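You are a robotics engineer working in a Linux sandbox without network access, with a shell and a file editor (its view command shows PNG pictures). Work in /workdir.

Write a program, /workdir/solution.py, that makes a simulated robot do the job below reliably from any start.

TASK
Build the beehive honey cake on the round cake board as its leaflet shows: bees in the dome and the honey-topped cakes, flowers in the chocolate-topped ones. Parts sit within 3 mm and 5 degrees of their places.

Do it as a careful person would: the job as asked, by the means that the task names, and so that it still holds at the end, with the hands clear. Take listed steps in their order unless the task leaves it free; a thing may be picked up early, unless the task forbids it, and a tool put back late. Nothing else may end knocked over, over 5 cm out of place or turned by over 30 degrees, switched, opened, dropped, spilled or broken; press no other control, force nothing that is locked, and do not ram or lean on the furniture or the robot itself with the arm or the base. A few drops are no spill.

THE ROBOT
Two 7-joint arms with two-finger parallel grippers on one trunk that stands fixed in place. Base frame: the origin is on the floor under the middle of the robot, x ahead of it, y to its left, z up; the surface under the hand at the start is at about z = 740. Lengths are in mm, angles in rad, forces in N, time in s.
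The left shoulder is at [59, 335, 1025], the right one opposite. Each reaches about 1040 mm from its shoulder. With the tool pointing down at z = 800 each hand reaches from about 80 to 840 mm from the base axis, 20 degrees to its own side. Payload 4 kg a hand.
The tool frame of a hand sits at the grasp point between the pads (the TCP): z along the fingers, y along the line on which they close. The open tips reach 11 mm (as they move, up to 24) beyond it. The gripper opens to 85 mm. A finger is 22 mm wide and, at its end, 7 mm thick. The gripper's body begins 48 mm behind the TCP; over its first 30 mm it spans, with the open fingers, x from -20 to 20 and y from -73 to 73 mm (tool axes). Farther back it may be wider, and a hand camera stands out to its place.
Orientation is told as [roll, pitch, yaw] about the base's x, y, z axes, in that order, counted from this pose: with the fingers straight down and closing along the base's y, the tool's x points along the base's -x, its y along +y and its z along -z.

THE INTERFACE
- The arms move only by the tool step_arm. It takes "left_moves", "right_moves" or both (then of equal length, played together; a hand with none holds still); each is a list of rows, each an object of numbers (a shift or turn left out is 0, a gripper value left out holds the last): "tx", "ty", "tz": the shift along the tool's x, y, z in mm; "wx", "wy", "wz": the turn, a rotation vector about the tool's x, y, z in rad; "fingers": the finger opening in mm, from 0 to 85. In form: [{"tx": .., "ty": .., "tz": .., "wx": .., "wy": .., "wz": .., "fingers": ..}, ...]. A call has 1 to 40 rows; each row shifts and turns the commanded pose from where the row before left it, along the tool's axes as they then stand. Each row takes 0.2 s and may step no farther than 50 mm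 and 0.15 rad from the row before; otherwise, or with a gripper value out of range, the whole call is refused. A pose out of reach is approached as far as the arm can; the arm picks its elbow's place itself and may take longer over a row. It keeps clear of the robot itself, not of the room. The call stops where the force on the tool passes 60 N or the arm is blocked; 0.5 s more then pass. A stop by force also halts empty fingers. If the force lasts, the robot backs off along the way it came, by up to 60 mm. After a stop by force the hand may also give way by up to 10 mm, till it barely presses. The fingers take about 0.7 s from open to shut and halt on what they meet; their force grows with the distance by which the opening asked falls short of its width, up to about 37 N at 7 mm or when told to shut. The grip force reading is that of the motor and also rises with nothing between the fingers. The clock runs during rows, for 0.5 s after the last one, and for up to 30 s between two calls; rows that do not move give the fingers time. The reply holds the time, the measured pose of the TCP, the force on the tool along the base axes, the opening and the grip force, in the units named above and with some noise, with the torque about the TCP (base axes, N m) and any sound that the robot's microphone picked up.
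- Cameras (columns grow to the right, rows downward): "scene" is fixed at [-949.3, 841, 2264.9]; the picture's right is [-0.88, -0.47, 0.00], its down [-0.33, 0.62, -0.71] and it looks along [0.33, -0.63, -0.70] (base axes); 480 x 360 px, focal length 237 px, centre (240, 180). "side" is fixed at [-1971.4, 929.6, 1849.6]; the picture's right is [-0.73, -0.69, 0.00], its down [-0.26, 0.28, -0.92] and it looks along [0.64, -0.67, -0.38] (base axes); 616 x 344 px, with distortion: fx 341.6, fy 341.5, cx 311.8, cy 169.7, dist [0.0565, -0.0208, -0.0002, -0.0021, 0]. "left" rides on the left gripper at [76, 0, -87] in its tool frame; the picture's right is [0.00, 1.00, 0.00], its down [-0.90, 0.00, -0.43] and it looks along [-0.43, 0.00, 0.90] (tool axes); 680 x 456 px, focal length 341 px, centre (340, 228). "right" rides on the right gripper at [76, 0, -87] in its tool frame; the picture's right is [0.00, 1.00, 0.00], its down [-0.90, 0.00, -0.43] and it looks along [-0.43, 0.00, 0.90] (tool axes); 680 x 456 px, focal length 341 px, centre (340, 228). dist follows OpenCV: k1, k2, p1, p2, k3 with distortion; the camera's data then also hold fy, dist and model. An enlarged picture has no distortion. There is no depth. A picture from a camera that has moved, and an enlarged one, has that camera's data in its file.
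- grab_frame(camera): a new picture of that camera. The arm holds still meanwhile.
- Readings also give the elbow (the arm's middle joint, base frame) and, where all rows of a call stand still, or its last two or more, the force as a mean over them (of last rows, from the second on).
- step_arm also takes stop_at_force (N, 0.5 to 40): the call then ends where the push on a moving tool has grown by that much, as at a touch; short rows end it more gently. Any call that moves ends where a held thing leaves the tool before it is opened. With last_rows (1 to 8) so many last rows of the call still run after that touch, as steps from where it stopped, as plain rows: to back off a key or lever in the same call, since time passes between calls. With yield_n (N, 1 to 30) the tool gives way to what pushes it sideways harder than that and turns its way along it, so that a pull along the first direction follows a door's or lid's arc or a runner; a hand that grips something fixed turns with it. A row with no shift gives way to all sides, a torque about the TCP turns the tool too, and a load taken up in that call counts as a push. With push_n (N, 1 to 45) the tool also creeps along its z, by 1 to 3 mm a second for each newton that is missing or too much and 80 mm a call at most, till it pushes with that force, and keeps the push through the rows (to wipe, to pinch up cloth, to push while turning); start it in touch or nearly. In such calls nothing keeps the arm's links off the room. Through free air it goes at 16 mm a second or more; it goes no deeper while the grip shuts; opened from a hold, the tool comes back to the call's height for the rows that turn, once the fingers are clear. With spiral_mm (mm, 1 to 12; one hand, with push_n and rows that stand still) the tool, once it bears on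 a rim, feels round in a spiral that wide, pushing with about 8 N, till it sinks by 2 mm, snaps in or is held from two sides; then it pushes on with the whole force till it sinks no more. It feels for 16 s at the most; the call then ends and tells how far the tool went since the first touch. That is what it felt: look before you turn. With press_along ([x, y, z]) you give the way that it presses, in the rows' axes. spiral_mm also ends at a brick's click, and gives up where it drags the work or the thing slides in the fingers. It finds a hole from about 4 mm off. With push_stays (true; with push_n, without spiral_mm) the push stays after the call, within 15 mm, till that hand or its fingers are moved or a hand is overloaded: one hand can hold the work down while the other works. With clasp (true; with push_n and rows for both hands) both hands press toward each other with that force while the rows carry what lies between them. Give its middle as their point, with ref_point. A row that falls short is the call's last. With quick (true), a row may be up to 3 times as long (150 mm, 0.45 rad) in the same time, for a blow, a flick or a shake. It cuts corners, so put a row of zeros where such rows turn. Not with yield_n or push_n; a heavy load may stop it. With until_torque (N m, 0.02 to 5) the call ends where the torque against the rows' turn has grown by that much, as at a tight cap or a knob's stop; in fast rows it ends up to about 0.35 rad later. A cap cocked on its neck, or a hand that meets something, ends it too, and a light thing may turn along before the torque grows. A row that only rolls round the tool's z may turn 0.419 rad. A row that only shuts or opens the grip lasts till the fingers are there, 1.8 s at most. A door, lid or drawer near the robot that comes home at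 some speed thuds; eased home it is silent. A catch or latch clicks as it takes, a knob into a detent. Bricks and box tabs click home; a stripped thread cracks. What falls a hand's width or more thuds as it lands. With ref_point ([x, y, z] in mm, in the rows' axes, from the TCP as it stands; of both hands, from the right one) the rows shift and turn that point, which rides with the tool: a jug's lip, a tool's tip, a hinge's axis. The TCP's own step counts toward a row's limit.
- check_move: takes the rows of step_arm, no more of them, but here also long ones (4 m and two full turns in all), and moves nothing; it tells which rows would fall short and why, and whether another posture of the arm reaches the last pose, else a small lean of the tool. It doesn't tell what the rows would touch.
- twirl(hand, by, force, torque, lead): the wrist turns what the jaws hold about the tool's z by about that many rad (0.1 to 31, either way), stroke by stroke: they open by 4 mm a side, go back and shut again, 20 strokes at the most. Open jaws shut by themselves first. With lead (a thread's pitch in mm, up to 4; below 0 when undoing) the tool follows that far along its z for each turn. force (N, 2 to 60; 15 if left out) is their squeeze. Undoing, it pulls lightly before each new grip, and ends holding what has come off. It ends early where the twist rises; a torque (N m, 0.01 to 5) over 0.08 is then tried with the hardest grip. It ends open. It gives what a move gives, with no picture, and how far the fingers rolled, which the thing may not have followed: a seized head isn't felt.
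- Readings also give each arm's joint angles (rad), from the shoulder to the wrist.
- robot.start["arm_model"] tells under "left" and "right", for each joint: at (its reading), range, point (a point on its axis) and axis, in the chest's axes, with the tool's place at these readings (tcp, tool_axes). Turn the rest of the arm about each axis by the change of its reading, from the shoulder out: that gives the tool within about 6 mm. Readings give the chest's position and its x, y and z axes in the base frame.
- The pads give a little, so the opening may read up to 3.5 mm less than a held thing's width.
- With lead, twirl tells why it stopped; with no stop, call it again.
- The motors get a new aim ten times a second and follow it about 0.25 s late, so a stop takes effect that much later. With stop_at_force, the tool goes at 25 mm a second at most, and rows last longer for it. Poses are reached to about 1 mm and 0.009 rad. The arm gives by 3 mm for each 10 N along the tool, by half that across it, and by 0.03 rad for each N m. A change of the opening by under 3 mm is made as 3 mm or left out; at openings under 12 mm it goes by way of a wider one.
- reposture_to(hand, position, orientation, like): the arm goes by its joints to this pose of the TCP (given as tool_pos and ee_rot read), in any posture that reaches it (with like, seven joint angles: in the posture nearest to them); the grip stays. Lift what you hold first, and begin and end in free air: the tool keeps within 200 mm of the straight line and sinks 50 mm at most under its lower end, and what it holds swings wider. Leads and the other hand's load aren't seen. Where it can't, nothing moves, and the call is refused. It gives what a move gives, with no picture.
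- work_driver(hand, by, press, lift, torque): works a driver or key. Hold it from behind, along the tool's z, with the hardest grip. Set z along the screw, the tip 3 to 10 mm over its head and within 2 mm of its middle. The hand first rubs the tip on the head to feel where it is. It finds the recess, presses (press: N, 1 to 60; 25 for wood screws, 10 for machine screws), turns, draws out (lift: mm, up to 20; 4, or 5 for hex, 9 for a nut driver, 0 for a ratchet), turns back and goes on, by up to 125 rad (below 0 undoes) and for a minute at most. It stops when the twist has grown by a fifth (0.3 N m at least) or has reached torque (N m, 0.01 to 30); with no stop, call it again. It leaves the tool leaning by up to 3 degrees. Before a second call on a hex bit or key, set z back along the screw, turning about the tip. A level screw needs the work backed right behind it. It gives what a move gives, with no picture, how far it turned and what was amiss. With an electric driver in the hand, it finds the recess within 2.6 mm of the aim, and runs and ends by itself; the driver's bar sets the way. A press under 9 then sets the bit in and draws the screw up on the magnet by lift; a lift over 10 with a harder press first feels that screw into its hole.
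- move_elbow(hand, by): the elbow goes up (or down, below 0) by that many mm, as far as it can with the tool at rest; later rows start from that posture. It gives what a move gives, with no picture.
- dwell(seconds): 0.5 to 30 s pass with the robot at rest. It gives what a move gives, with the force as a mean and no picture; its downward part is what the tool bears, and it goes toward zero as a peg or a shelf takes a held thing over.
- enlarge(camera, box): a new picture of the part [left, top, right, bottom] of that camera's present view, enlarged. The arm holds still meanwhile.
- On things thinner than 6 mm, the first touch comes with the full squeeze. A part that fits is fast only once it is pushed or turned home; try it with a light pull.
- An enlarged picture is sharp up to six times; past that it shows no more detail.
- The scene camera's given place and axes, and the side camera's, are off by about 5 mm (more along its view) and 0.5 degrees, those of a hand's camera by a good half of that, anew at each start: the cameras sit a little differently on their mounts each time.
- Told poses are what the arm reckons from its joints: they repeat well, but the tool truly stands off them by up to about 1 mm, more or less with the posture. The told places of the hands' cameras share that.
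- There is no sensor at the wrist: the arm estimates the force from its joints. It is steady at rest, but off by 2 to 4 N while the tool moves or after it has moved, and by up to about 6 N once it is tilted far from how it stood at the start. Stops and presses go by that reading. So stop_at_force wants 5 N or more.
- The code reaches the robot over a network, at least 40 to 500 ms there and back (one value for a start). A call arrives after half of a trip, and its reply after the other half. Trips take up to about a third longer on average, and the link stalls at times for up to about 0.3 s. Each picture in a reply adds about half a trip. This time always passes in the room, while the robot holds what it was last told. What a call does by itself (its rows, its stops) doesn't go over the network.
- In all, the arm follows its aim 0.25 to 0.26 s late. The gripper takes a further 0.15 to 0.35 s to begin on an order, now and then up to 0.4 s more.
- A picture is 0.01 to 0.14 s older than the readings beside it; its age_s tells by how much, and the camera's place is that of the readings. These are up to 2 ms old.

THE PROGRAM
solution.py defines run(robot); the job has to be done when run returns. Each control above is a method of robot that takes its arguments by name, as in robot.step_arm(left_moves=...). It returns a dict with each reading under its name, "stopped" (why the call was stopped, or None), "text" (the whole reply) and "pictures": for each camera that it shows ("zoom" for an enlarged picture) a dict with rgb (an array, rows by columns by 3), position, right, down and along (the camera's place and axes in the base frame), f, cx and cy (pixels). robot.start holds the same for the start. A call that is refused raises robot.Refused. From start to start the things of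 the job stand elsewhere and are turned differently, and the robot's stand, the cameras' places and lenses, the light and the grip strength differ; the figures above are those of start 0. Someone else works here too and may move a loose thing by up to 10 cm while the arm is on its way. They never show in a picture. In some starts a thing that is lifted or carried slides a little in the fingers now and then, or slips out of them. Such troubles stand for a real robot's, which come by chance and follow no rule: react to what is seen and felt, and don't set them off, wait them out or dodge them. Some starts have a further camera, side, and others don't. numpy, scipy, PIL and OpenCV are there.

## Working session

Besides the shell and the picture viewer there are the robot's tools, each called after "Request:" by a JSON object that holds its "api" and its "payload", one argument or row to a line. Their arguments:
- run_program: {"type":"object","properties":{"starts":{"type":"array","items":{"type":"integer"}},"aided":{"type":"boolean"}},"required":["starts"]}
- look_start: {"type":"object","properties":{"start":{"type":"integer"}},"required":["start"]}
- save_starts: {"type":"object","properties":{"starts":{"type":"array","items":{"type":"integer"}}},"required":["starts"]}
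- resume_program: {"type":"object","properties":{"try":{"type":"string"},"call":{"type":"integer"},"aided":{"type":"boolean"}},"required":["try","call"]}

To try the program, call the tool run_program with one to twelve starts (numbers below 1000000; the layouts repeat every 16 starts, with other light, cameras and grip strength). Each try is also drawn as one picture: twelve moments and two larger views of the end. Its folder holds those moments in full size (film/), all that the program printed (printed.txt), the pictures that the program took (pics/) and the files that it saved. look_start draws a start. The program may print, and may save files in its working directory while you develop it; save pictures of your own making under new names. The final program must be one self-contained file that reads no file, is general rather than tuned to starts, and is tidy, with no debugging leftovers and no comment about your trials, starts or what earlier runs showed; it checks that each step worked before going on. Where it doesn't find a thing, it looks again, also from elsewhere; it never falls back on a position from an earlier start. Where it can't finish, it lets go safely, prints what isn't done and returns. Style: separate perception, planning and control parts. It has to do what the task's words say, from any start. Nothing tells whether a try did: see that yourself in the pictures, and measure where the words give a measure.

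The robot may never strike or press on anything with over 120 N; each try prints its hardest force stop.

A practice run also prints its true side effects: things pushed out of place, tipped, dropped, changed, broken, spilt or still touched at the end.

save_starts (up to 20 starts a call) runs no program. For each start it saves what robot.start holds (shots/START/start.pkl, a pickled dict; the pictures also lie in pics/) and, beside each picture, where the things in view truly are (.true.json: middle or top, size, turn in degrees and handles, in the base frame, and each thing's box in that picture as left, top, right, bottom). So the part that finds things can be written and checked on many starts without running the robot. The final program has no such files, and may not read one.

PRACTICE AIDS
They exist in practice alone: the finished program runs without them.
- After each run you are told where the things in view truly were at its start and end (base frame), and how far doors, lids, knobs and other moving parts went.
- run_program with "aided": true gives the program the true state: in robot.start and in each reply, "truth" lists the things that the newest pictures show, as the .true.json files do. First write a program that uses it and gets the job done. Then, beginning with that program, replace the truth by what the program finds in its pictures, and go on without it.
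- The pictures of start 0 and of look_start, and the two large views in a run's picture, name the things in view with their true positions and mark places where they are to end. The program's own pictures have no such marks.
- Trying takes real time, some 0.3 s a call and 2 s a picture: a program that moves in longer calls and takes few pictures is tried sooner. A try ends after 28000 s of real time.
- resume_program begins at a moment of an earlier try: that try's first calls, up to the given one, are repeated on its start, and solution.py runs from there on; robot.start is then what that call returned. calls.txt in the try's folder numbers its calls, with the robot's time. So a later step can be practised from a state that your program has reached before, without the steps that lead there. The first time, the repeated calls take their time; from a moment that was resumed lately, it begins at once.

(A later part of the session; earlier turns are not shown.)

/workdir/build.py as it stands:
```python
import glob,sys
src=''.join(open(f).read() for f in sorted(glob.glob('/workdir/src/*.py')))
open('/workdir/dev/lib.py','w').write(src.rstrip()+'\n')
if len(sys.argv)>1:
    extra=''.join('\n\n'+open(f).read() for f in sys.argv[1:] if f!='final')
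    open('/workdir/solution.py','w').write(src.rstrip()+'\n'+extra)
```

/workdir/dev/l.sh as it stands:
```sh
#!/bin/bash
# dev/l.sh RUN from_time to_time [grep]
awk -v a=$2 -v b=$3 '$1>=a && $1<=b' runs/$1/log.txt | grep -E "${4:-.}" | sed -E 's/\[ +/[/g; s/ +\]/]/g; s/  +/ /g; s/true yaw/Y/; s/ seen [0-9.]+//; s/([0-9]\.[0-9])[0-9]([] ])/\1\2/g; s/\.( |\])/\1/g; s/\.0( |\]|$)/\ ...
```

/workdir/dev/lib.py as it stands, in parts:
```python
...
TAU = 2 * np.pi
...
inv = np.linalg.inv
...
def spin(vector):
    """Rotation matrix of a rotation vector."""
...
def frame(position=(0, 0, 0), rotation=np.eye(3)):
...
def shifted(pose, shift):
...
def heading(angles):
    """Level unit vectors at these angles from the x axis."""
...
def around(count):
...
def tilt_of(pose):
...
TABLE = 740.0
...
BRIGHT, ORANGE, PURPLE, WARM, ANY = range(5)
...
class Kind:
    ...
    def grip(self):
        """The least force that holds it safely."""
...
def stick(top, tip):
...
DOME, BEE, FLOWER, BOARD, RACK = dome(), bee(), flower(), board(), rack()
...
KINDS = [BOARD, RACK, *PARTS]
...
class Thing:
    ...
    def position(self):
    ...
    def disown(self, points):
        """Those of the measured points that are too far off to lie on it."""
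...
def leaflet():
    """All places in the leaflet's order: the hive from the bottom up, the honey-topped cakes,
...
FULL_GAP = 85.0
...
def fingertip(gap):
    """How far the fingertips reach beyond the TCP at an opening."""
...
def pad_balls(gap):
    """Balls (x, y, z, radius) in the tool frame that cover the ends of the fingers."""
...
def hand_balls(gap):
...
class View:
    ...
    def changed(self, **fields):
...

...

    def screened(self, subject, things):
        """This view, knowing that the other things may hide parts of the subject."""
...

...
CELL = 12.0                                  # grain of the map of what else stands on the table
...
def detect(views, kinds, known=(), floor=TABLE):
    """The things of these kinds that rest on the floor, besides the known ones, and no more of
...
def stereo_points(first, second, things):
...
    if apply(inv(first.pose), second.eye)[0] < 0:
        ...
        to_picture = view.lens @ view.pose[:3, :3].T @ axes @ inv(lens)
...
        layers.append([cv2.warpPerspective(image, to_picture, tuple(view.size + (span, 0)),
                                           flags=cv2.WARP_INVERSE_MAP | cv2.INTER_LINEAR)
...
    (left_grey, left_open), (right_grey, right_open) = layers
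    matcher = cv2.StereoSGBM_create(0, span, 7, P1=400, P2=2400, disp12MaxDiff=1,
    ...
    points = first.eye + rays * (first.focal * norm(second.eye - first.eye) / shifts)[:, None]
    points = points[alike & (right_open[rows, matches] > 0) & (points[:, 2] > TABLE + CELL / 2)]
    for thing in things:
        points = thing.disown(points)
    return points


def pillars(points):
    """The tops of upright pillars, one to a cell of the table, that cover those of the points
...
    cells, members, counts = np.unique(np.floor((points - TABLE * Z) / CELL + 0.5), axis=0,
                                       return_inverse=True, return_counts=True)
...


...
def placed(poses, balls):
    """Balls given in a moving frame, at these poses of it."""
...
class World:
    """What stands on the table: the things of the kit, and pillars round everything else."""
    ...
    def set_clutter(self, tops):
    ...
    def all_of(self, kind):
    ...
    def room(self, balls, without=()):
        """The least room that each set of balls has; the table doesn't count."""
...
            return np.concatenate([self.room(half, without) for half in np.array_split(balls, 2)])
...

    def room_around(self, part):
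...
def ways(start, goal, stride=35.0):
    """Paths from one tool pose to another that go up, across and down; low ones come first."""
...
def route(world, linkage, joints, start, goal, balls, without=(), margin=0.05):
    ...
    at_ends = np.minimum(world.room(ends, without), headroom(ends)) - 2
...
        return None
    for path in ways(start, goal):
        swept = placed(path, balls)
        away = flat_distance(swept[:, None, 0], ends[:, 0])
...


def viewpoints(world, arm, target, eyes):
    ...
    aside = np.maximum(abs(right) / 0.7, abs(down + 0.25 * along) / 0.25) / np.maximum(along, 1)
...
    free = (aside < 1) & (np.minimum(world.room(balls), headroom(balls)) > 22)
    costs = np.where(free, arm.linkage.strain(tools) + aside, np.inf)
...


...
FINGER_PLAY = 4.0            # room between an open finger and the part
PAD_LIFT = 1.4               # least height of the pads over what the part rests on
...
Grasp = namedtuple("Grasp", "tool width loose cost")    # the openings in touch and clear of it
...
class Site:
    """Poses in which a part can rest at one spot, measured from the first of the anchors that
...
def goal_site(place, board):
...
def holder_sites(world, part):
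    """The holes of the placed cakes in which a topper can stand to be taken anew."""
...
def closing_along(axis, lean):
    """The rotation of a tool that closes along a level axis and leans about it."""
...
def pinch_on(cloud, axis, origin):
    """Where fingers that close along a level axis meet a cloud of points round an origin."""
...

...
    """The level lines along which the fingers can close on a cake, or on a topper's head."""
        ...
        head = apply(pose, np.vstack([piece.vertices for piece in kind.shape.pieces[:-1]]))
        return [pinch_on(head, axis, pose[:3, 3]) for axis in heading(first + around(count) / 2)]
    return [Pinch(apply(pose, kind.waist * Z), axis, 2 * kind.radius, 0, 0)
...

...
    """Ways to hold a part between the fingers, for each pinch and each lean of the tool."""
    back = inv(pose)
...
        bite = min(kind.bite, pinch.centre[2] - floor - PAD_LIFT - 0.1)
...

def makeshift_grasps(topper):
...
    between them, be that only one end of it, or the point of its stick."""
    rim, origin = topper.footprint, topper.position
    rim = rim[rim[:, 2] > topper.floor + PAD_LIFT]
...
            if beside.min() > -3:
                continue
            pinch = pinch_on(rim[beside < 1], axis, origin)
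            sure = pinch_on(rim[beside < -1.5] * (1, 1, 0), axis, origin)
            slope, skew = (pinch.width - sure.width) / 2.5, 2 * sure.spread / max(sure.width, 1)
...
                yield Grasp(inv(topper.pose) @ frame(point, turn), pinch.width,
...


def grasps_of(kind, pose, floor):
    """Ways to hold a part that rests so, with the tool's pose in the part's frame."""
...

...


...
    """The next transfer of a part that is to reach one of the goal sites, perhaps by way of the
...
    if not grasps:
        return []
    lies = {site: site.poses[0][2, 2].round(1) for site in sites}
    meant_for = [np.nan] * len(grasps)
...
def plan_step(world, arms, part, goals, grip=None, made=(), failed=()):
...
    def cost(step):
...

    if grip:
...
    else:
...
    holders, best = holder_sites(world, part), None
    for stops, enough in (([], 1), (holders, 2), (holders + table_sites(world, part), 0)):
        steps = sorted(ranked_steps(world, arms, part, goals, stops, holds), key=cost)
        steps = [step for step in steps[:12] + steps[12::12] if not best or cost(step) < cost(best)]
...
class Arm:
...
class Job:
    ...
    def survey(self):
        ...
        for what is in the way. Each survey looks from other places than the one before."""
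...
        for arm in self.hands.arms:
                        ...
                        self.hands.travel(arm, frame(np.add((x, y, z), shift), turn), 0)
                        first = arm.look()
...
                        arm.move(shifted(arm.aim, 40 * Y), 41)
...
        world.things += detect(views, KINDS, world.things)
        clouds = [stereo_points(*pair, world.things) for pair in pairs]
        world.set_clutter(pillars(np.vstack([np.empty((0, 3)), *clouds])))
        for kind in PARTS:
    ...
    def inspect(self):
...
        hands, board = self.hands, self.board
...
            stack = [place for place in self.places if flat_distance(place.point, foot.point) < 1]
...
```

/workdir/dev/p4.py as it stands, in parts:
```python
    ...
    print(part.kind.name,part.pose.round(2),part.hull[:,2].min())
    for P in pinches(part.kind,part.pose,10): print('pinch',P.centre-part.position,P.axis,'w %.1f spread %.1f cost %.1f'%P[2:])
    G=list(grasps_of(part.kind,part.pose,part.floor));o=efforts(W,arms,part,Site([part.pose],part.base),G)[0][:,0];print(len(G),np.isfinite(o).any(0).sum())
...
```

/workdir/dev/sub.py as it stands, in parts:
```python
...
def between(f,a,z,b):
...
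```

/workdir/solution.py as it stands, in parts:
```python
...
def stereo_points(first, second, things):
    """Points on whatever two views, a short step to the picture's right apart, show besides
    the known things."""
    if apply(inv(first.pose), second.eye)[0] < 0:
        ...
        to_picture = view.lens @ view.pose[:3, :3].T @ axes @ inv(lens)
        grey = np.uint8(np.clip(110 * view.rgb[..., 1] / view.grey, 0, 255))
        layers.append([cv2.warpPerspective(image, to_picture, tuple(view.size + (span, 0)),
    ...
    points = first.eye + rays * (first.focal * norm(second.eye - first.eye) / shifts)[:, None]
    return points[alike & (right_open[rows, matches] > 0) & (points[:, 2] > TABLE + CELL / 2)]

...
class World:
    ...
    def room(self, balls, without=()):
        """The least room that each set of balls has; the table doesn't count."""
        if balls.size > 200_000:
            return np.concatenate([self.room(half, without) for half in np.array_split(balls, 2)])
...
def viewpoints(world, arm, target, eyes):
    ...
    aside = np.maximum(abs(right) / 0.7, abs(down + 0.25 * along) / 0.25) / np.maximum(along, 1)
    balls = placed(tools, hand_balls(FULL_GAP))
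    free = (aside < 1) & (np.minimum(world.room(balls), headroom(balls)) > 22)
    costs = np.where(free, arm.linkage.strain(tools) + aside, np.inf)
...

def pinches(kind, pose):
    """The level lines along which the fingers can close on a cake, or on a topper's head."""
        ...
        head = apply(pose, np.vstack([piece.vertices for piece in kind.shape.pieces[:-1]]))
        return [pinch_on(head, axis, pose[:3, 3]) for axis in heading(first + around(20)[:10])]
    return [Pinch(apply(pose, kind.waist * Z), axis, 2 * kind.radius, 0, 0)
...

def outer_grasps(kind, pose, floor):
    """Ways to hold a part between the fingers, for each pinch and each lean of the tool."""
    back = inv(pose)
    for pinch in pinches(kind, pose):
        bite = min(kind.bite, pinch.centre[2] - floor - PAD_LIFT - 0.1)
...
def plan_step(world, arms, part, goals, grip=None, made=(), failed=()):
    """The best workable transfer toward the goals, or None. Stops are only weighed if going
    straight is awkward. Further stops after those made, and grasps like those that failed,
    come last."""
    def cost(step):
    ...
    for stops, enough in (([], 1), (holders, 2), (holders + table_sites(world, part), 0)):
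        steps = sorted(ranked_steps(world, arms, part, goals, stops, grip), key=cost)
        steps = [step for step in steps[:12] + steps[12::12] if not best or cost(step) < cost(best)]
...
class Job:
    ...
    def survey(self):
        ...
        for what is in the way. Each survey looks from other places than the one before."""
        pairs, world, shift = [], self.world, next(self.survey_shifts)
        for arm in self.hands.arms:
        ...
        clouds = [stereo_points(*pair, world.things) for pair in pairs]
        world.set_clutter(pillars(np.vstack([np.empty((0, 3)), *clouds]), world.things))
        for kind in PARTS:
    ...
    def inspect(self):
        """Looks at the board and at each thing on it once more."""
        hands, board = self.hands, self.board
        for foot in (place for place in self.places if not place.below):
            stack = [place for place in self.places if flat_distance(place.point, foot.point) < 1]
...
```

```bash
cd /workdir; export OMP_NUM_THREADS=1; cat > /tmp/e1.py <<'E'
from dev.sub import *
# viewpoints with the true opening; no route into something
sub('32','''    balls = placed(tools, hand_balls(FULL_GAP))
''','''    balls = placed(tools, np.vstack([hand_balls(arm.gap), pad_balls(0)]))
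''')
sub('32','''    for path in ways(start, goal):
''','''    if at_ends[1] < -2:
        return None
    for path in ways(start, goal):
''')
sub('32','if balls.size > 200_000:','if balls.size > 80_000:')
sub('50','''        """Looks at the board and at each thing on it once more."""''','''        """Looks at the board and at each thing on it once more; last, from high up, at the hive."""''')
sub('50','for foot in (place for place in self.places if not place.below):','for foot in (place for place in self.places[::-1] if not place.below):')
# memory
sub('20','''    def screened(self, subject, things):''','''    def monochrome(self):
        """This view with its brightness alone, in 8 bits."""
        brightness = np.clip(110 * self.tones[..., [BRIGHT]] / self.grey, 0, 255)
        return self.changed(rgb=None, tones=np.uint8(brightness))

    def screened(self, subject, things):''')
sub('25','''    """Points on whatever two views, a short step to the picture's right apart, show besides
    the known things."""''','''    """Points on whatever two monochrome views, a short step to the picture's right apart, show
    besides the known things."""''')
between('25','''        grey = np.uint8(np.clip(110 * view.rgb''','''    (left_grey, left_open)''','''        open_part = cv2.erode(open_part, np.ones((13, 13), np.uint8), borderValue=0)
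        layers.append([cv2.warpPerspective(image, to_picture, tuple(view.size + (span, 0)),
                                           flags=cv2.WARP_INVERSE_MAP | cv2.INTER_LINEAR)
                       for image in (view.tones, open_part)])
''')
between('25','''    return points[alike & (right_open''','''    cells, members, counts''','''    points = points[alike & (right_open[rows, matches] > 0) & (points[:, 2] > TABLE + CELL / 2)]
    for thing in things:
        points = thing.disown(points)
    return points


def pillars(points):
    """The tops of upright pillars, one to a cell of the table, that cover those of the points
    that are well attested."""
''')
sub('50','''        pairs, world, shift = [], self.world, next(self.survey_shifts)''','''        views, pairs, world, shift = [], [], self.world, next(self.survey_shifts)''')
sub('50','''                        first = arm.look()
                        arm.move(shifted(arm.aim, 40 * Y), 41)
                        pairs.append((first, arm.look()))
        views = [view for view, _ in pairs if view.tool[2, 3] < 1100]
''','''                        first = arm.look()
                        if z < 1100:
                            views.append(first)
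                        arm.move(shifted(arm.aim, 40 * Y), 41)
                        pairs.append((first.monochrome(), arm.look().monochrome()))
''')
sub('50','''pillars(np.vstack([np.empty((0, 3)), *clouds]), world.things))''','''pillars(np.vstack([np.empty((0, 3)), *clouds])))''')
# more holds for toppers that are hard to get at
sub('34','def pinches(kind, pose):','def pinches(kind, pose, count):')
sub('34','heading(first + around(20)[:10])]','heading(first + around(count) / 2)]')
sub('34','def outer_grasps(kind, pose, floor):','def outer_grasps(kind, pose, floor, count=10):')
sub('34','for pinch in pinches(kind, pose):','for pinch in pinches(kind, pose, count):')
between('34','def makeshift_grasps(topper):','def grasps_of(','''def makeshift_grasps(topper):
    """Holds on a topper that lies far off or against something. The pads close on whatever comes
    between them, be that only one end of it, or the point of its stick."""
    rim, origin = topper.footprint, topper.position
    rim = rim[rim[:, 2] > topper.floor + PAD_LIFT]
    foot = np.r_[origin[:2], max(topper.floor + PAD_LIFT, origin[2] - 8)]
    for axis, lean in itertools.product(heading(around(40)), (0, 0.7, -0.7)):
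        turn, across = closing_along(axis, lean), np.cross(Z, axis)
        for offset in np.arange(-15, 16, 1.5):
            tip = foot + offset * across + 11 * abs(np.sin(lean)) * Z
            x, _, z = ((rim - tip) @ turn).T
            beside = np.maximum(abs(x) - 11, z if lean else -np.inf)
            if beside.min() > -3:
                continue
            pinch = pinch_on(rim[beside < 1], axis, origin)
            sure = pinch_on(rim[beside < -1.5] * (1, 1, 0), axis, origin)
            slope, skew = (pinch.width - sure.width) / 2.5, 2 * sure.spread / max(sure.width, 1)
            high = pinch.centre[2] > topper.floor + 4.5
            if high and sure.width > 10 and slope < 0.6 and skew < 0.3:
                point = tip + turn @ (0, (pinch.centre - tip) @ axis, -fingertip(pinch.width))
                cost = 2.5 + 2 * pinch.cost + 6 * (slope + skew) + 3 * abs(lean)
                yield Grasp(inv(topper.pose) @ frame(point, turn), pinch.width,
                            pinch.width + 2 * FINGER_PLAY, cost)


''')
between('34','def ranked_steps(','''    lies = {site: site.poses''','''def first_holds(world, arms, part):
    """The grasps by which a part can be taken from where it is, and their costs by arm.
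    A topper that lies where it is hard to get at is offered the best of many more."""
    kind, here = part.kind, Site([part.pose], part.base)
    grasps, most = list(grasps_of(kind, part.pose, part.floor)), None
    costs = efforts(world, arms, part, here, grasps)[0][:, 0]
    if kind.tip and tilt_of(part.pose) > 1 and (costs.min(0) < 2).sum() < 8:
        grasps, most = [*outer_grasps(kind, part.pose, part.floor, 60), *makeshift_grasps(part)], 99
        costs = efforts(world, arms, part, here, grasps)[0][:, 0]
    totals = costs.min(0) + [grasp.cost for grasp in grasps]
    chosen = [index for index in np.argsort(totals)[:most] if totals[index] < np.inf]
    return [grasps[index] for index in chosen], costs[:, chosen]


def ranked_steps(world, arms, part, goals, stops, holds):
    """The next transfer of a part that is to reach one of the goal sites, perhaps by way of the
    stops, in the order of the whole chain's cost. It begins with one of the holds."""
    kind, sites, grasps, opening = part.kind, [*goals, *stops], list(holds[0]), holds[1]
    if not grasps:
        return []
''')
sub('34','''    """The best workable transfer toward the goals, or None. Stops are only weighed if going
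    straight is awkward. Further stops after those made, and grasps like those that failed,
    come last."""''','''    """The best workable transfer toward the goals, or None. The grip is (arm, grasp) if the part
    is held. Stops are only weighed if going straight is awkward. Further stops after those made,
    and grasps like those that failed, come last."""''')
sub('34','''    holders, best = holder_sites(world, part), None
''','''    if grip:
        holds = [grip[1]], np.array([[0 if arm is grip[0] else np.inf] for arm in arms])
    else:
        holds = first_holds(world, arms, part)
    holders, best = holder_sites(world, part), None
''')
sub('34','goals, stops, grip), key=cost)','goals, stops, holds), key=cost)')
sub('dev/p4.py','pinches(part.kind,part.pose)','pinches(part.kind,part.pose,10)')
E
PYTHONPATH=. python3 /tmp/e1.py && python3 build.py && awk 'length>100' src/*.py; grep -n "stereo_points\|pillars(" dev/*.py | grep -v lib.py | cut -c1-90; python3 -m dev.p7 032_start102 412 907 -108; dev/l.sh 029_start35 700 800 'PLAN.*None' | head -1;  dev/l.sh 029_start38 650 800 'PLAN.*None' | head -1; cat dev/mocks.sh; wc dev/mock.py
```

```text
dev/e3.py:24:                    pts.append(stereo_points(u,v,[]));W.set_clutter(pillars(n
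dev/mkck.py:5:    T=detect([v for v,_ in pairs if v.tool[2,3]<1100],KINDS,[]);W=World();W.
dev/mock.py:72:lib.fit_pads=lambda *a:Fit(np.eye(4),1,1);lib.stereo_points=lambda *a:np.ze
dev/mock2.py:72:lib.fit_pads=lambda *a:Fit(np.eye(4),1,1);lib.stereo_points=lambda *a:np.z
dev/s1.py:32:    t0=time.time();P=pillars(np.vstack([stereo_points(a,b,things) for a,b in 
dev/s2.py:25:    pts=np.vstack([stereo_points(a,b,things) for a,b in zip(S[::2],S[1::2])])
dev/s4.py:3:    d=pickle.load(open(f'runs/{run}/world.pkl','rb'));W=World();W.things=[Thin
dev/t11.py:7:cl=[stereo_points(*p,W.things) for p in pairs];W.set_clutter(pillars(np.vstac
5.946737051010132 15.668781259945831 20.621031514857464 2.5366121186529047 lean 48 az   53 cam^ 15.653170168132892 part in tool [[-0.3   0.82  0.49 -7.18]
 [-0.84  0.02 -0.54  0.  ]
 [-0.45 -0.58  0.68 19.92]
 [ 0.    0.    0.    1.  ]]
 773 c449 PLAN sugar bee [513 -301 747] 0s None
 713 c383 PLAN sugar bee [555 39 746] 0s None
#!/bin/bash
# dev/mocks.sh seed pdrop pmove RUN...
export OMP_NUM_THREADS=1 OPENBLAS_NUM_THREADS=1; s=$1;a=$2;b=$3;shift 3
printf '%s\n' "$@" | xargs -P2 -I{} sh -c "python3 -m dev.mock {} $s $a $b > /tmp/m_{}.txt 2>&1"
for r in "$@"; do grep -v -E "isn't where|left the tool" /tmp/m_$r.txt | tail -${N:-8} | sed -E 's/\[ +/[/g; s/  +/ /g; s/\.( |\])/\1/g'; done
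  95  517 7840 dev/mock.py
```

```bash
cd /workdir; export OMP_NUM_THREADS=1; python3 -m dev.p7 029_start35 449 513 -301 | head -1;  python3 -m dev.p7 029_start38 383 555 39 | head -1
cat > dev/t11.py <<'E'
from dev.ev import *
import resource
R=Run('032_start104');rss=lambda:resource.getrusage(0).ru_maxrss/1e3
for h,ids in(('right',(2,3,4,5)),('left',(6,7,8,9))):
    f=fit_pads([R[i] for i in ids]);R.cam[h].mount=inv(f.pose)@R.cam[h].mount
print(rss());views=[];pairs=[]
for i in range(10,42,2):
    v=R[i]
    if v.tool[2,3]<1100: views.append(v)
    pairs.append((v.monochrome(),R[i+1].monochrome()))
W=World();W.things=detect(views,KINDS,[]);print(len(W.things),rss(),flush=True)
cl=[stereo_points(*p,W.things) for p in pairs];W.set_clutter(pillars(np.vstack(cl)));print(len(W.tops),len(W.clutter.data),rss(),flush=True)
print(len(pickle.load(open('runs/032_start104/ck77.pkl','rb'))['cells']))
E
python3 -m dev.t11
cat > dev/t14.py <<'E'
# share of plans for a bee moved about its place
from dev.p4 import *
P=leaflet()
for pl,i in zip(P,S['parts']): pl.part=None if i is None else W.things[i]
pl=[pl for pl in P if pl.kind is part.kind and not (pl.part and pl.part.in_hole)][0]
p0=part.pose;rng=np.random.default_rng(0)
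for n in range(20):
    d=rng.uniform(0,100)*heading(rng.uniform(0,TAU));yaw=rng.uniform(-.4,.4)
    part.pose=frame(p0[:3,3]+d,spin(yaw*Z)@p0[:3,:3])
    if W.room_around(part)<5: continue
    t0=time.time();st=plan_step(W,arms,part,[goal_site(pl,W.all_of(BOARD)[0])])
    print(part.position.round(),'%.0f %.0fs'%(np.degrees(yaw),time.time()-t0),st and '%.1f w%.1f g%.1f %s'%(st.cost,st.grasp.width,st.grasp.cost,desc(part.pose@st.grasp.tool)),flush=True)
E
python3 -m dev.t14 032_start102 412 907 -108
```

```text
4.908352851867676 13.461419623191354 21.460120410144498 2.8206039885794656 lean  0 az   19 cam- 2.1274678759897263 part in tool [[-0.77  0.12 -0.63  8.88]
6.1599366664886475 19.450763340357987 35.04479162796963 8.520445280695206 lean  0 az   72 cam- 6.0426896392508525 part in tool [[ 0.97 -0.12  0.2  13.5 ]
144.048
22 268.84
1103 9972 268.84
9976
[ 907. -109.  747.] 19 8s 21.6 w17.5 g8.7 lean 40 az   45 cam^
[ 899. -168.  747.] 2 8s 16.9 w19.7 g2.1 lean 35 az   49 cam^
[ 944. -193.  747.] -23 7s 14.6 w21.0 g2.2 lean 42 az   33 cam^
[ 918. -121.  747.] 2 6s 20.8 w17.4 g8.4 lean 40 az   36 cam^
[880. -94. 747.] -22 6s 16.4 w22.8 g1.3 lean 48 az   61 cam^
[ 901. -119.  747.] 7 7s 20.6 w17.8 g8.5 lean 40 az   45 cam^
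[ 835. -119.  747.] -9 5s 13.5 w20.2 g2.2 lean 26 az   41 cam^
[ 944. -139.  747.] 20 5s 22.7 w35.3 g9.8 lean 40 az    9 cam^
[ 874. -123.  747.] -8 6s 13.8 w21.3 g1.9 lean 35 az   51 cam^
[ 911. -115.  747.] 13 7s 20.3 w17.3 g7.6 lean 40 az   45 cam^
[ 924. -125.  747.] -20 6s 14.0 w21.6 g1.8 lean 42 az   42 cam^
```

```bash
cd /workdir; export OMP_NUM_THREADS=1; grep -n "class V\|def look\|monochrome" dev/mock.py | cut -c1-200; N=3 timeout 500 dev/mocks.sh 1 0.05 0.03 032_start101 032_start102
```

```text
1040 *moved sugar bee
1124 *drop sugar flower [722 113 802] chocolate-topped cake
END 032_start101 t 1231 pics 255 plans 34 cpu 68 ok
 864 sugar bee [906 -108 747] 7s right 15.7 w21 table
1110 *drop sugar flower [580 96 802] chocolate-topped cake
END 032_start102 t 1210 pics 254 plans 36 cpu 61 ok
```

```bash
cd /workdir; cp -r src bak/src_g; python3 build.py dev/rec.py dev/log.py; df -h /workdir | tail -1
```

```text
/dev/vda        252G  9.2G   72G  12% /
```

Request:
{"api": "run_program", "payload": {
  "starts": [214,213,216,211,209,212]
}}

```text
start 214: the program ran to its end; ended at 1041 s after 579 calls; force stops 0; side effects: none; picture: runs/033_start214/film.png
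truly, at the start (base frame, mm): round cake board middle [637.0, 147.0, 753.0], turned -89.0 degrees; doorway cake layer middle [586.0, 485.0, 748.0], turned -102.0 degrees; widest plain cake layer middle [748.0, 353.0, 748.0], turned -91.0 degrees; wide cake layer middle [768.0, 511.0, 748.0], turned -1.0 degrees; medium cake layer middle [563.0, 338.0, 748.0], turned -86.0 degrees; narrow cake layer middle [790.0, -55.0, 748.0], turned -90.0 degrees; solid cake layer middle [800.0, -324.0, 748.0], turned -145.0 degrees; glazed cake dome middle [788.0, -216.0, 751.0], turned -141.0 degrees; honey-topped comb cake middle [691.0, -247.0, 756.0], turned -99.0 degrees; chocolate-topped comb cake middle [648.0, -54.0, 756.0], turned -97.0 degrees; honey-topped comb cake middle [712.0, -167.0, 756.0], turned -109.0 degrees; chocolate-topped comb cake middle [628.0, -166.0, 756.0], turned -64.0 degrees; honey-topped comb cake middle [510.0, -363.0, 756.0], turned 153.0 degrees; chocolate-topped comb cake middle [369.0, -96.0, 756.0], turned -76.0 degrees; sugar bee middle [488.0, -214.0, 747.0], turned 152.0 degrees; sugar flower middle [457.0, 50.0, 756.0], turned 126.0 degrees
truly, at the end (base frame, mm): round cake board middle [637.0, 147.0, 753.0], turned -89.0 degrees; doorway cake layer middle [636.0, 147.0, 768.0], turned -88.0 degrees; widest plain cake layer middle [636.0, 148.0, 784.0], turned -104.0 degrees; wide cake layer middle [637.0, 147.0, 800.0], turned -15.0 degrees; medium cake layer middle [637.0, 147.0, 816.0], turned -99.0 degrees; narrow cake layer middle [637.0, 147.0, 832.0], turned -24.0 degrees; solid cake layer middle [637.0, 147.0, 848.0], turned -129.0 degrees; glazed cake dome middle [636.0, 148.0, 867.0], turned -64.0 degrees; honey-topped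 comb cake middle [714.0, 194.0, 776.0], turned -28.0 degrees; chocolate-topped comb cake middle [716.0, 103.0, 776.0], turned -90.0 degrees; honey-topped comb cake middle [639.0, 56.0, 776.0], turned -89.0 degrees; chocolate-topped comb cake middle [559.0, 99.0, 776.0], turned 31.0 degrees; honey-topped comb cake middle [557.0, 191.0, 776.0], turned 91.0 degrees; chocolate-topped comb cake middle [634.0, 237.0, 776.0], turned 31.0 degrees; sugar bee middle [636.0, 148.0, 877.0], turned -88.0 degrees; star die middle [355.0, -478.0, 763.0], turned -90.0 degrees
narrow layer: the narrow layer isn't where it was

start 213: the program ran to its end; ended at 1462 s after 707 calls; force stops 0; side effects: none; picture: runs/033_start213/film.png
truly, at the start (base frame, mm): round cake board middle [641.0, 157.0, 753.0], turned -89.0 degrees; doorway cake layer middle [590.0, 532.0, 748.0], turned 87.0 degrees; widest plain cake layer middle [716.0, 366.0, 748.0], turned -78.0 degrees; wide cake layer middle [754.0, 507.0, 748.0], turned -93.0 degrees; medium cake layer middle [558.0, 382.0, 748.0], turned -66.0 degrees; narrow cake layer middle [964.0, -121.0, 748.0], turned -156.0 degrees; solid cake layer middle [847.0, -293.0, 748.0], turned 8.0 degrees; glazed cake dome middle [684.0, -202.0, 751.0], turned -120.0 degrees; honey-topped comb cake middle [464.0, 118.0, 756.0], turned 98.0 degrees; chocolate-topped comb cake middle [678.0, -59.0, 756.0], turned 140.0 degrees; honey-topped comb cake middle [767.0, -69.0, 756.0], turned 166.0 degrees; chocolate-topped comb cake middle [611.0, -176.0, 756.0], turned -84.0 degrees; honey-topped comb cake middle [437.0, -145.0, 756.0], turned -145.0 degrees; chocolate-topped comb cake middle [429.0, -348.0, 756.0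], turned 43.0 degrees; sugar bee middle [681.0, -265.0, 747.0], turned -53.0 degrees; sugar flower middle [599.0, -260.0, 756.0], turned -4.0 degrees
truly, at the end (base frame, mm): round cake board middle [641.0, 157.0, 753.0], turned -89.0 degrees; doorway cake layer middle [641.0, 157.0, 768.0], turned -89.0 degrees; widest plain cake layer middle [641.0, 157.0, 784.0], turned -123.0 degrees; wide cake layer middle [641.0, 157.0, 800.0], turned -106.0 degrees; medium cake layer middle [641.0, 156.0, 816.0], turned -80.0 degrees; narrow cake layer middle [641.0, 157.0, 832.0], turned -125.0 degrees; solid cake layer middle [641.0, 156.0, 848.0], turned 69.0 degrees; glazed cake dome middle [641.0, 157.0, 867.0], turned -164.0 degrees; honey-topped comb cake middle [561.0, 199.0, 776.0], turned 92.0 degrees; chocolate-topped comb cake middle [720.0, 113.0, 776.0], turned 91.0 degrees; honey-topped comb cake middle [642.0, 65.0, 776.0], turned -149.0 degrees; chocolate-topped comb cake middle [563.0, 110.0, 776.0], turned -29.0 degrees; honey-topped comb cake middle [718.0, 204.0, 776.0], turned -89.0 degrees; chocolate-topped comb cake middle [638.0, 248.0, 776.0], turned 31.0 degrees; sugar bee middle [642.0, 66.0, 791.0], turned -90.0 degrees; sugar flower middle [562.0, 110.0, 790.0], turned -17.0 degrees
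widest plain layer: the widest plain layer isn't where it was
narrow layer: the board isn't where it was
narrow layer: stopped in row 2 (left hand): the held thing left the tool
dome: stopped in row 2 (right hand): the held thing left the tool
honey-topped cake: stopped in row 1 (left hand): the held thing left the tool
honey-topped cake: stopped in row 1 (right hand): the held thing left the tool
honey-topped cake: stopped in row 6 (right hand): the held thing left the tool
chocolate-topped cake: stopped in row 1 (left hand): the held thing left the tool
chocolate-topped cake: stopped in row 5 (left hand): the held thing left the tool
chocolate-topped cake: stopped in row 1 (left hand): the held thing left the tool
chocolate-topped cake: stopped in row 3 (left hand): the held thing left the tool
sugar bee: the sugar bee isn't where it was
sugar flower: the sugar flower isn't where it was
sugar flower: the sugar flower isn't where it was
sugar flower: the sugar flower isn't where it was

start 216: the program ran to its end; ended at 1066 s after 583 calls; force stops 0; side effects: none; picture: runs/033_start216/film.png
truly, at the start (base frame, mm): round cake board middle [676.0, 217.0, 753.0], turned -91.0 degrees; doorway cake layer middle [487.0, 580.0, 748.0], turned -73.0 degrees; widest plain cake layer middle [746.0, 424.0, 748.0], turned 3.0 degrees; wide cake layer middle [717.0, 560.0, 748.0], turned -87.0 degrees; medium cake layer middle [447.0, 359.0, 748.0], turned -140.0 degrees; narrow cake layer middle [789.0, 8.0, 748.0], turned -90.0 degrees; solid cake layer middle [734.0, -101.0, 748.0], turned 98.0 degrees; glazed cake dome middle [871.0, -191.0, 751.0], turned 53.0 degrees; honey-topped comb cake middle [694.0, 24.0, 756.0], turned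 106.0 degrees; chocolate-topped comb cake middle [365.0, -152.0, 756.0], turned 31.0 degrees; honey-topped comb cake middle [614.0, -260.0, 756.0], turned -169.0 degrees; chocolate-topped comb cake middle [619.0, -151.0, 756.0], turned -138.0 degrees; honey-topped comb cake middle [920.0, -94.0, 756.0], turned -124.0 degrees; chocolate-topped comb cake middle [760.0, -182.0, 756.0], turned 57.0 degrees; sugar bee middle [369.0, 72.0, 747.0], turned -29.0 degrees; sugar flower middle [433.0, 261.0, 756.0], turned -4.0 degrees
truly, at the end (base frame, mm): round cake board middle [676.0, 217.0, 753.0], turned -91.0 degrees; doorway cake layer middle [677.0, 216.0, 768.0], turned -90.0 degrees; widest plain cake layer middle [676.0, 217.0, 784.0], turned -13.0 degrees; wide cake layer middle [676.0, 217.0, 800.0], turned -133.0 degrees; medium cake layer middle [676.0, 217.0, 816.0], turned -158.0 degrees; narrow cake layer middle [676.0, 217.0, 832.0], turned -60.0 degrees; solid cake layer middle [676.0, 216.0, 848.0], turned 66.0 degrees; glazed cake dome middle [676.0, 217.0, 867.0], turned 69.0 degrees; honey-topped comb cake middle [756.0, 260.0, 776.0], turned 149.0 degrees; chocolate-topped comb cake middle [677.0, 307.0, 776.0], turned 149.0 degrees; honey-topped comb cake middle [599.0, 264.0, 776.0], turned 149.0 degrees; chocolate-topped comb cake middle [598.0, 173.0, 776.0], turned -31.0 degrees; honey-topped comb cake middle [674.0, 126.0, 776.0], turned -92.0 degrees; chocolate-topped comb cake middle [753.0, 170.0, 776.0], turned 88.0 degrees; sugar bee middle [674.0, 126.0, 791.0], turned -90.0 degrees; sugar flower middle [678.0, 307.0, 790.0], turned 125.0 degrees

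start 211: the program ran to its end; ended at 7967 s after 4544 calls; force stops 0; side effects: none; picture: runs/033_start211/film.png
truly, at the start (base frame, mm): round cake board middle [655.0, 0.0, 753.0], turned -90.0 degrees; doorway cake layer middle [427.0, 327.0, 748.0], turned -157.0 degrees; widest plain cake layer middle [740.0, 212.0, 748.0], turned -88.0 degrees; wide cake layer middle [621.0, 393.0, 748.0], turned -91.0 degrees; medium cake layer middle [592.0, 249.0, 748.0], turned -103.0 degrees; narrow cake layer middle [770.0, -184.0, 748.0], turned -84.0 degrees; solid cake layer middle [725.0, -401.0, 748.0], turned 123.0 degrees; glazed cake dome middle [782.0, -301.0, 751.0], turned -10.0 degrees; honey-topped comb cake middle [362.0, -307.0, 756.0], turned 141.0 degrees; chocolate-topped comb cake middle [680.0, -176.0, 756.0], turned -63.0 degrees; honey-topped comb cake middle [885.0, -324.0, 756.0], turned 142.0 degrees; chocolate-topped comb cake middle [372.0, -412.0, 756.0], turned -9.0 degrees; honey-topped comb cake middle [714.0, -311.0, 756.0], turned -94.0 degrees; chocolate-topped comb cake middle [398.0, -218.0, 756.0], turned -30.0 degrees; sugar bee middle [478.0, 46.0, 747.0], turned -78.0 degrees; sugar flower middle [465.0, -16.0, 756.0], turned -18.0 degrees
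truly, at the end (base frame, mm): round cake board middle [655.0, 0.0, 753.0], turned -90.0 degrees; doorway cake layer middle [655.0, 0.0, 768.0], turned -90.0 degrees; widest plain cake layer middle [655.0, 0.0, 784.0], turned -103.0 degrees; wide cake layer middle [655.0, 0.0, 800.0], turned -150.0 degrees; medium cake layer middle [655.0, 0.0, 816.0], turned -118.0 degrees; narrow cake layer middle [654.0, 0.0, 832.0], turned -98.0 degrees; solid cake layer middle [655.0, 0.0, 848.0], turned 124.0 degrees; glazed cake dome middle [656.0, 1.0, 867.0], turned 18.0 degrees; honey-topped comb cake middle [576.0, 46.0, 776.0], turned -90.0 degrees; chocolate-topped comb cake middle [734.0, -45.0, 776.0], turned -150.0 degrees; honey-topped comb cake middle [734.0, 45.0, 776.0], turned 30.0 degrees; chocolate-topped comb cake middle [656.0, 91.0, 776.0], turned -90.0 degrees; honey-topped comb cake middle [655.0, -90.0, 776.0], turned -150.0 degrees; chocolate-topped comb cake middle [399.0, -218.0, 762.0], turned -65.0 degrees; sugar bee middle [517.0, -294.0, 747.0], turned 160.0 degrees; star die middle [355.0, -628.0, 763.0], turned -90.0 degrees
wide layer: the wide layer isn't where it was
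narrow layer: stopped in row 1 (right hand): the held thing left the tool
chocolate-topped cake: stopped in row 2 (right hand): the held thing left the tool
chocolate-topped cake: stopped in row 6 (left hand): the held thing left the tool
Not in place: 1 x chocolate-topped cake, 4 x sugar bee, 3 x sugar flower

start 209: the program ran to its end; ended at 1233 s after 667 calls; force stops 0; side effects: none; picture: runs/033_start209/film.png
truly, at the start (base frame, mm): round cake board middle [653.0, 196.0, 753.0], turned -88.0 degrees; doorway cake layer middle [541.0, 573.0, 748.0], turned -178.0 degrees; widest plain cake layer middle [745.0, 405.0, 748.0], turned -90.0 degrees; wide cake layer middle [732.0, 535.0, 748.0], turned 97.0 degrees; medium cake layer middle [502.0, 415.0, 748.0], turned -90.0 degrees; narrow cake layer middle [779.0, 11.0, 748.0], turned -88.0 degrees; solid cake layer middle [819.0, -272.0, 748.0], turned 65.0 degrees; glazed cake dome middle [715.0, -114.0, 751.0], turned 64.0 degrees; honey-topped comb cake middle [378.0, -80.0, 756.0], turned -115.0 degrees; chocolate-topped comb cake middle [672.0, 4.0, 756.0], turned 50.0 degrees; honey-topped comb cake middle [794.0, -86.0, 756.0], turned 40.0 degrees; chocolate-topped comb cake middle [923.0, -108.0, 756.0], turned -43.0 degrees; honey-topped comb cake middle [590.0, -330.0, 756.0], turned 101.0 degrees; chocolate-topped comb cake middle [799.0, -174.0, 756.0], turned 119.0 degrees; sugar bee middle [444.0, 216.0, 747.0], turned 105.0 degrees; sugar flower middle [636.0, -139.0, 756.0], turned 156.0 degrees
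truly, at the end (base frame, mm): round cake board middle [653.0, 196.0, 753.0], turned -88.0 degrees; doorway cake layer middle [653.0, 196.0, 768.0], turned -87.0 degrees; widest plain cake layer middle [653.0, 197.0, 784.0], turned -103.0 degrees; wide cake layer middle [652.0, 197.0, 800.0], turned 69.0 degrees; medium cake layer middle [653.0, 197.0, 816.0], turned -118.0 degrees; narrow cake layer middle [653.0, 196.0, 832.0], turned -40.0 degrees; solid cake layer middle [653.0, 196.0, 848.0], turned 143.0 degrees; glazed cake dome middle [653.0, 196.0, 867.0], turned 141.0 degrees; honey-topped comb cake middle [572.0, 239.0, 776.0], turned -148.0 degrees; chocolate-topped comb cake middle [733.0, 154.0, 776.0], turned 92.0 degrees; honey-topped comb cake middle [730.0, 245.0, 776.0], turned -27.0 degrees; chocolate-topped comb cake middle [576.0, 147.0, 776.0], turned -87.0 degrees; honey-topped comb cake middle [656.0, 106.0, 776.0], turned 92.0 degrees; chocolate-topped comb cake middle [649.0, 288.0, 776.0], turned 93.0 degrees; sugar bee middle [572.0, 239.0, 791.0], turned -86.0 degrees; sugar flower middle [649.0, 288.0, 790.0], turned 128.0 degrees
honey-topped cake: stopped in row 1 (right hand): the held thing left the tool
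honey-topped cake: stopped in row 1 (left hand): the held thing left the tool
honey-topped cake: stopped in row 4 (left hand): the held thing left the tool
honey-topped cake: stopped in row 3 (left hand): the held thing left the tool
honey-topped cake: stopped in row 2 (left hand): the held thing left the tool
chocolate-topped cake: the chocolate-topped cake isn't where it was

start 212: the program ran to its end; ended at 945 s after 560 calls; force stops 0; side effects: none; picture: runs/033_start212/film.png
truly, at the start (base frame, mm): round cake board middle [605.0, 100.0, 753.0], turned -90.0 degrees; doorway cake layer middle [532.0, 479.0, 748.0], turned 60.0 degrees; widest plain cake layer middle [688.0, 300.0, 748.0], turned -93.0 degrees; wide cake layer middle [711.0, 455.0, 748.0], turned -84.0 degrees; medium cake layer middle [549.0, 309.0, 748.0], turned -109.0 degrees; narrow cake layer middle [768.0, -155.0, 748.0], turned -90.0 degrees; solid cake layer middle [871.0, -233.0, 748.0], turned -63.0 degrees; glazed cake dome middle [597.0, -383.0, 751.0], turned 80.0 degrees; honey-topped comb cake middle [663.0, -231.0, 756.0], turned -170.0 degrees; chocolate-topped comb cake middle [584.0, -88.0, 756.0], turned 159.0 degrees; honey-topped comb cake middle [758.0, -387.0, 756.0], turned -54.0 degrees; chocolate-topped comb cake middle [555.0, -202.0, 756.0], turned 112.0 degrees; honey-topped comb cake middle [671.0, -344.0, 756.0], turned -140.0 degrees; chocolate-topped comb cake middle [577.0, -278.0, 756.0], turned -178.0 degrees; sugar bee middle [384.0, -216.0, 747.0], turned 81.0 degrees; sugar flower middle [386.0, 8.0, 756.0], turned -102.0 degrees
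truly, at the end (base frame, mm): round cake board middle [605.0, 100.0, 753.0], turned -90.0 degrees; widest plain cake layer middle [605.0, 100.0, 784.0], turned -122.0 degrees; wide cake layer middle [605.0, 101.0, 800.0], turned -129.0 degrees; medium cake layer middle [605.0, 100.0, 816.0], turned -139.0 degrees; narrow cake layer middle [605.0, 100.0, 832.0], turned 160.0 degrees; solid cake layer middle [605.0, 101.0, 848.0], turned 12.0 degrees; glazed cake dome middle [605.0, 100.0, 867.0], turned 51.0 degrees; honey-topped comb cake middle [683.0, 146.0, 776.0], turned 90.0 degrees; chocolate-topped comb cake middle [605.0, 191.0, 776.0], turned -90.0 degrees; honey-topped comb cake middle [526.0, 146.0, 776.0], turned -30.0 degrees; chocolate-topped comb cake middle [683.0, 55.0, 776.0], turned 150.0 degrees; honey-topped comb cake middle [604.0, 10.0, 776.0], turned 150.0 degrees; chocolate-topped comb cake middle [526.0, 55.0, 776.0], turned -150.0 degrees; sugar bee middle [604.0, 10.0, 791.0], turned -89.0 degrees; sugar flower middle [605.0, 191.0, 790.0], turned -90.0 degrees; sugar bee middle [683.0, 146.0, 791.0], turned -89.0 degrees
narrow layer: stopped in row 7 (right hand): the held thing left the tool
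narrow layer: the narrow layer isn't where it was
```

```bash
cd /workdir; dev/l.sh 033_start211 0 9000 'PLAN choc|MISHAP|FILL 1' | head -12 | cut -c1-200; t=$(dev/l.sh 033_start211 0 9000 'PLAN choc' | tail -1 | awk '{print $1}'); echo; dev/l.sh 033_start211 $((t-1)) $((t+70)) | cut -c1-180 | head -40; for s in 214 213 216 209 212; do dev/l.sh 033_start$s 0 9000 'INSPECT' | cut -c1-220; done
```

```text
 209 c128 FILL 1 widest plain layer True
 215 c132 MISHAP the wide layer isn't where it was
 309 c190 MISHAP stopped in row 1 (right hand): the held thing left the tool
 385 c240 MISHAP stopped in row 3 (right hand): the held thing left the tool
 497 c306 PLAN chocolate-topped cake [680 -177 740] 0s right cost 3 w44 lean 15 az 87 cam^ > goal lean 15 az 0 cam^
 508 c313 MISHAP stopped in row 2 (right hand): the held thing left the tool
 510 c315 PLAN chocolate-topped cake [680 -176 784] 0s right cost 1.4 w44 HELD > goal lean 14 az -1 cam^
 522 c323 FILL 10 chocolate-topped cake True
 522 c323 PLAN chocolate-topped cake [397 -219 740] 0s left cost 0.4 w44 lean 0 az -61 cam- > goal lean 0 az 60 cam-
 542 c331 MISHAP stopped in row 3 (left hand): the held thing left the tool
 543 c332 MISHAP stopped in row 1 (left hand): the held thing left the tool
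 544 c333 MISHAP stopped in row 6 (left hand): the held thing left the tool

 590 c352 detect p130 0s []
 590 c352 detect p130 0s []
 590 c352 detect p130 0s []
 590 c352 detect p130 0s []
 590 c352 detect p130 0s []
 590 c352 detect p130 0s []
 590 c352 PLAN chocolate-topped cake [371 -412 740] 0s left cost 1.6 w44 lean 26 az -40 cam^ > goal lean 26 az -120 cam^
 594 c354 p131 chocolate [372.5 -411.6 740] yaw 51.3 tilt 0 q 0.9 d [1.1 0.8 0] 
 596 c356 p132 chocolate [372.5 -411.5 740] yaw 51.3 tilt 0 q 0.9 d [0 0 0] 
 599 c357 lowered off [0.2 0.3 -0] F [-0.5 -1.7 0.7] gap 52.4 grip 0.1
 601 c358 gap asked 39.6 is 40 force 4.1
 609 c361 p133 held q 0.9 d [0.8 0.1 0.7] turn [-0.2 1.5 0.2] 
 609 c361 p133 board [655.1 0 766] yaw -90 tilt 0 q 0.8 d [0.2 0.6 0] 
 611 c363 p134 held q 0.9 d [-0.1 0.1 0.1] turn [-0.1 -0.1 -0] 
 611 c363 p134 board [655.2 0.2 766] yaw -89.9 tilt 0 q 0.7 d [0.1 0.2 0] 
 613 c364 lowered off [0.2 -0.7 0.5] F [2.3 0.3 -0.8] gap 40 grip 3.3
 614 c365 gap asked 52 is 51.6 force 0.2
 616 c367 p135 chocolate [655.8 90.6 760] yaw -30.2 tilt 0 q 0.9 d [0.8 -0.6 0] 
 616 c367 CHECK chocolate-topped cake 1.0/0.3 True
 616 c367 FILL 11 chocolate-topped cake True
1031 c577 INSPECT 0.4/0.8 0.4/0 0.3/0 0.3/0 0.1/0 0.1/0 0.8/0 0.6/0.2 0.3/0.3 0.8/0.1 0.7/1.2 1.2/0.1 0.8/0.1 0.3/1.2 0.1/2.5 0.2/1.2 0.3/1.9 0.3/0.2 0.2/0.2 0.6/0.3
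1456 c706 INSPECT 0.5/1.2 0.5/0 0.2/0 0.3/0 0.1/0 0.5/0 0.5/0 0.3/0.1 0.5/0.4 1.1/0.5 0.3/0.4 0.7/0.4 0.5/0.3 0.2/1.5 0.1/1.2 0.1/1.5 0.5/1 0.4/0.3 0.3/1 0.4/0.3
1061 c582 INSPECT 0.3/1.2 0.3/0 0.1/0 0.4/0 0.1/0 0.7/0 0.2/0 0.6/0.2 0.7/0.5 1.1/0.2 1.1/0.3 1.5/0.1 1.0/0.1 0.3/1.5 0.2/2.1 0.1/1.8 0.4/1 0.0/0.4 0.5/0.3 0.2/0.2
1228 c666 INSPECT 0.4/0.8 0.4/0 0.7/0 0.3/0 0.6/0 0.4/0 0.1/0 0.2/0.7 1.0/0 1.5/0.8 0.4/0 0.4/0.3 0.9/0.9 0.2/1.2 0.3/1.1 0.3/0.3 0.3/1.1 0.5/0.3 0.3/0.2 0.3/0.2
 941 c559 INSPECT 0.1/3.1 0.1/0 0.4/0 0.3/0 0.5/0 0.3/0 0.7/0 0.4/0.2 1.3/0.4 0.7/0.3 0.9/0.4 0.6/0 0.3/0.3 0.3/1.8 0.3/1.6 0.3/0.8 0.2/1.4 0.3/0.4 0.1/0.4 0.5/0.2
```

```bash
cd /workdir; export OMP_NUM_THREADS=1; dev/l.sh 033_start211 497 589 | grep -v detect | cut -c1-180 | head -40; sed -n 329,336p runs/033_start211/calls.txt; python3 -m dev.ev 033_start211 3 120-125; dev/l.sh 033_start211 616 9000 'detect.*missing' | wc -l; dev/l.sh 033_start211 616 1000 'STUDY|missing' | cut -c1-150 | head -30
```

```text
 497 c306 p114 honey-top [575.8 46.2 760] yaw 150.1 tilt 0 q 0.9 d [-0.5 1.4 0] 
 497 c306 CHECK honey-topped cake 1.5/0 True
 497 c306 FILL 9 honey-topped cake True
 497 c306 PLAN chocolate-topped cake [680 -177 740] 0s right cost 3 w44 lean 15 az 87 cam^ > goal lean 15 az 0 cam^
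 500 c308 p115 chocolate [679.5 -176.4 740] yaw -2.8 tilt 0 q 0.9 d [-0.2 0.1 0] 
 502 c310 p116 chocolate [679.4 -176.3 740] yaw -2.8 tilt 0 q 0.9 d [-0.1 0.1 0] 
 505 c311 lowered off [0.4 0.4 0.1] F [-0.4 -2 1.4] gap 52.4 grip 0
 507 c312 gap asked 39.6 is 36 force 16.4
 508 c313 MISHAP stopped in row 2 (right hand): the held thing left the tool
 510 c315 p117 held q 0.9 d [-0.5 -0.1 5.4] turn [0.2 0.9 -0.2] 
 510 c315 PLAN chocolate-topped cake [680 -176 784] 0s right cost 1.4 w44 HELD > goal lean 14 az -1 cam^
 515 c317 p118 held q 0.9 d [-0.1 0.1 0.2] turn [-0.2 0.1 0.1] 
 515 c317 p118 board [655 -0.7 766] yaw -90 tilt 0 q 0.7 d [-0.1 -0.1 0] 
 517 c319 p119 held q 0.9 d [0.2 -0 -0.2] turn [0.2 0.2 -0.2] 
 517 c319 p119 board [654.9 -0.5 766] yaw -90 tilt 0 q 0.7 d [-0.1 0.2 0] 
 519 c320 lowered off [-0.2 0.4 0.4] F [-1.2 -2.2 -0.1] gap 40 grip 3.4
 520 c321 gap asked 52 is 51.6 force 0.1
 522 c323 p120 chocolate [733.4 -45.5 760] yaw -90 tilt 0 q 0.9 d [-0.3 0.5 0] 
 522 c323 CHECK chocolate-topped cake 0.6/0.1 True
 522 c323 FILL 10 chocolate-topped cake True
 522 c323 PLAN chocolate-topped cake [397 -219 740] 0s left cost 0.4 w44 lean 0 az -61 cam- > goal lean 0 az 60 cam-
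 533 c326 p121 chocolate [398.5 -218.6 740] yaw 29.7 tilt 0 q 0.9 d [1.2 0.2 0] 
 535 c328 p122 chocolate [398.5 -218.5 740] yaw 29.7 tilt 0 q 0.9 d [-0 0.1 0] 
 539 c330 lowered off [0.1 -0.3 -0] F [1.3 0.7 0.3] gap 51.6 grip 0.1
 542 c331 MISHAP stopped in row 3 (left hand): the held thing left the tool
 543 c332 MISHAP stopped in row 1 (left hand): the held thing left the tool
 543 c332 gap asked 39.6 is 43.6 force 2.3
 544 c333 MISHAP stopped in row 6 (left hand): the held thing left the tool
 544 c334 p123 held None NONE 
 551 c336 lowered off [22.3 118.2 -0.7] F [-0.1 -0.1 -1.1] gap 39.6 grip 0.1
 552 c337 gap asked 52 is 52.4 force 0.1
 554 c338 LAID DOWN
 554 c338 MISHAP the chocolate-topped cake isn't where it was
 564 c342 p124 chocolate NONE 
 564 c342 p125 chocolate NONE 
 564 c342 STUDY p124 2s chocolate [421 -100 741] NONE 
329 536.3 s step_arm
330 539.3 s step_arm
331 541.6 s step_arm
332 542.9 s step_arm
333 544.5 s step_arm
334 544.6 s enlarge
335 546.9 s step_arm
336 551.1 s step_arm
57
 692 c434 detect p166 8s ('missing', ['chocolate-topped cake'])
 714 c438 STUDY p168 2s chocolate [727 -54 792] NONE 
 744 c442 STUDY p170 2s chocolate [655 94 792] NONE 
 762 c446 STUDY p172 2s chocolate [869 -51 740] NONE 
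 847 c512 detect p204 8s ('missing', ['chocolate-topped cake'])
 872 c516 STUDY p206 2s chocolate [728 -44 792] NONE 
 972 c582 detect p238 6s ('missing', ['chocolate-topped cake'])
```

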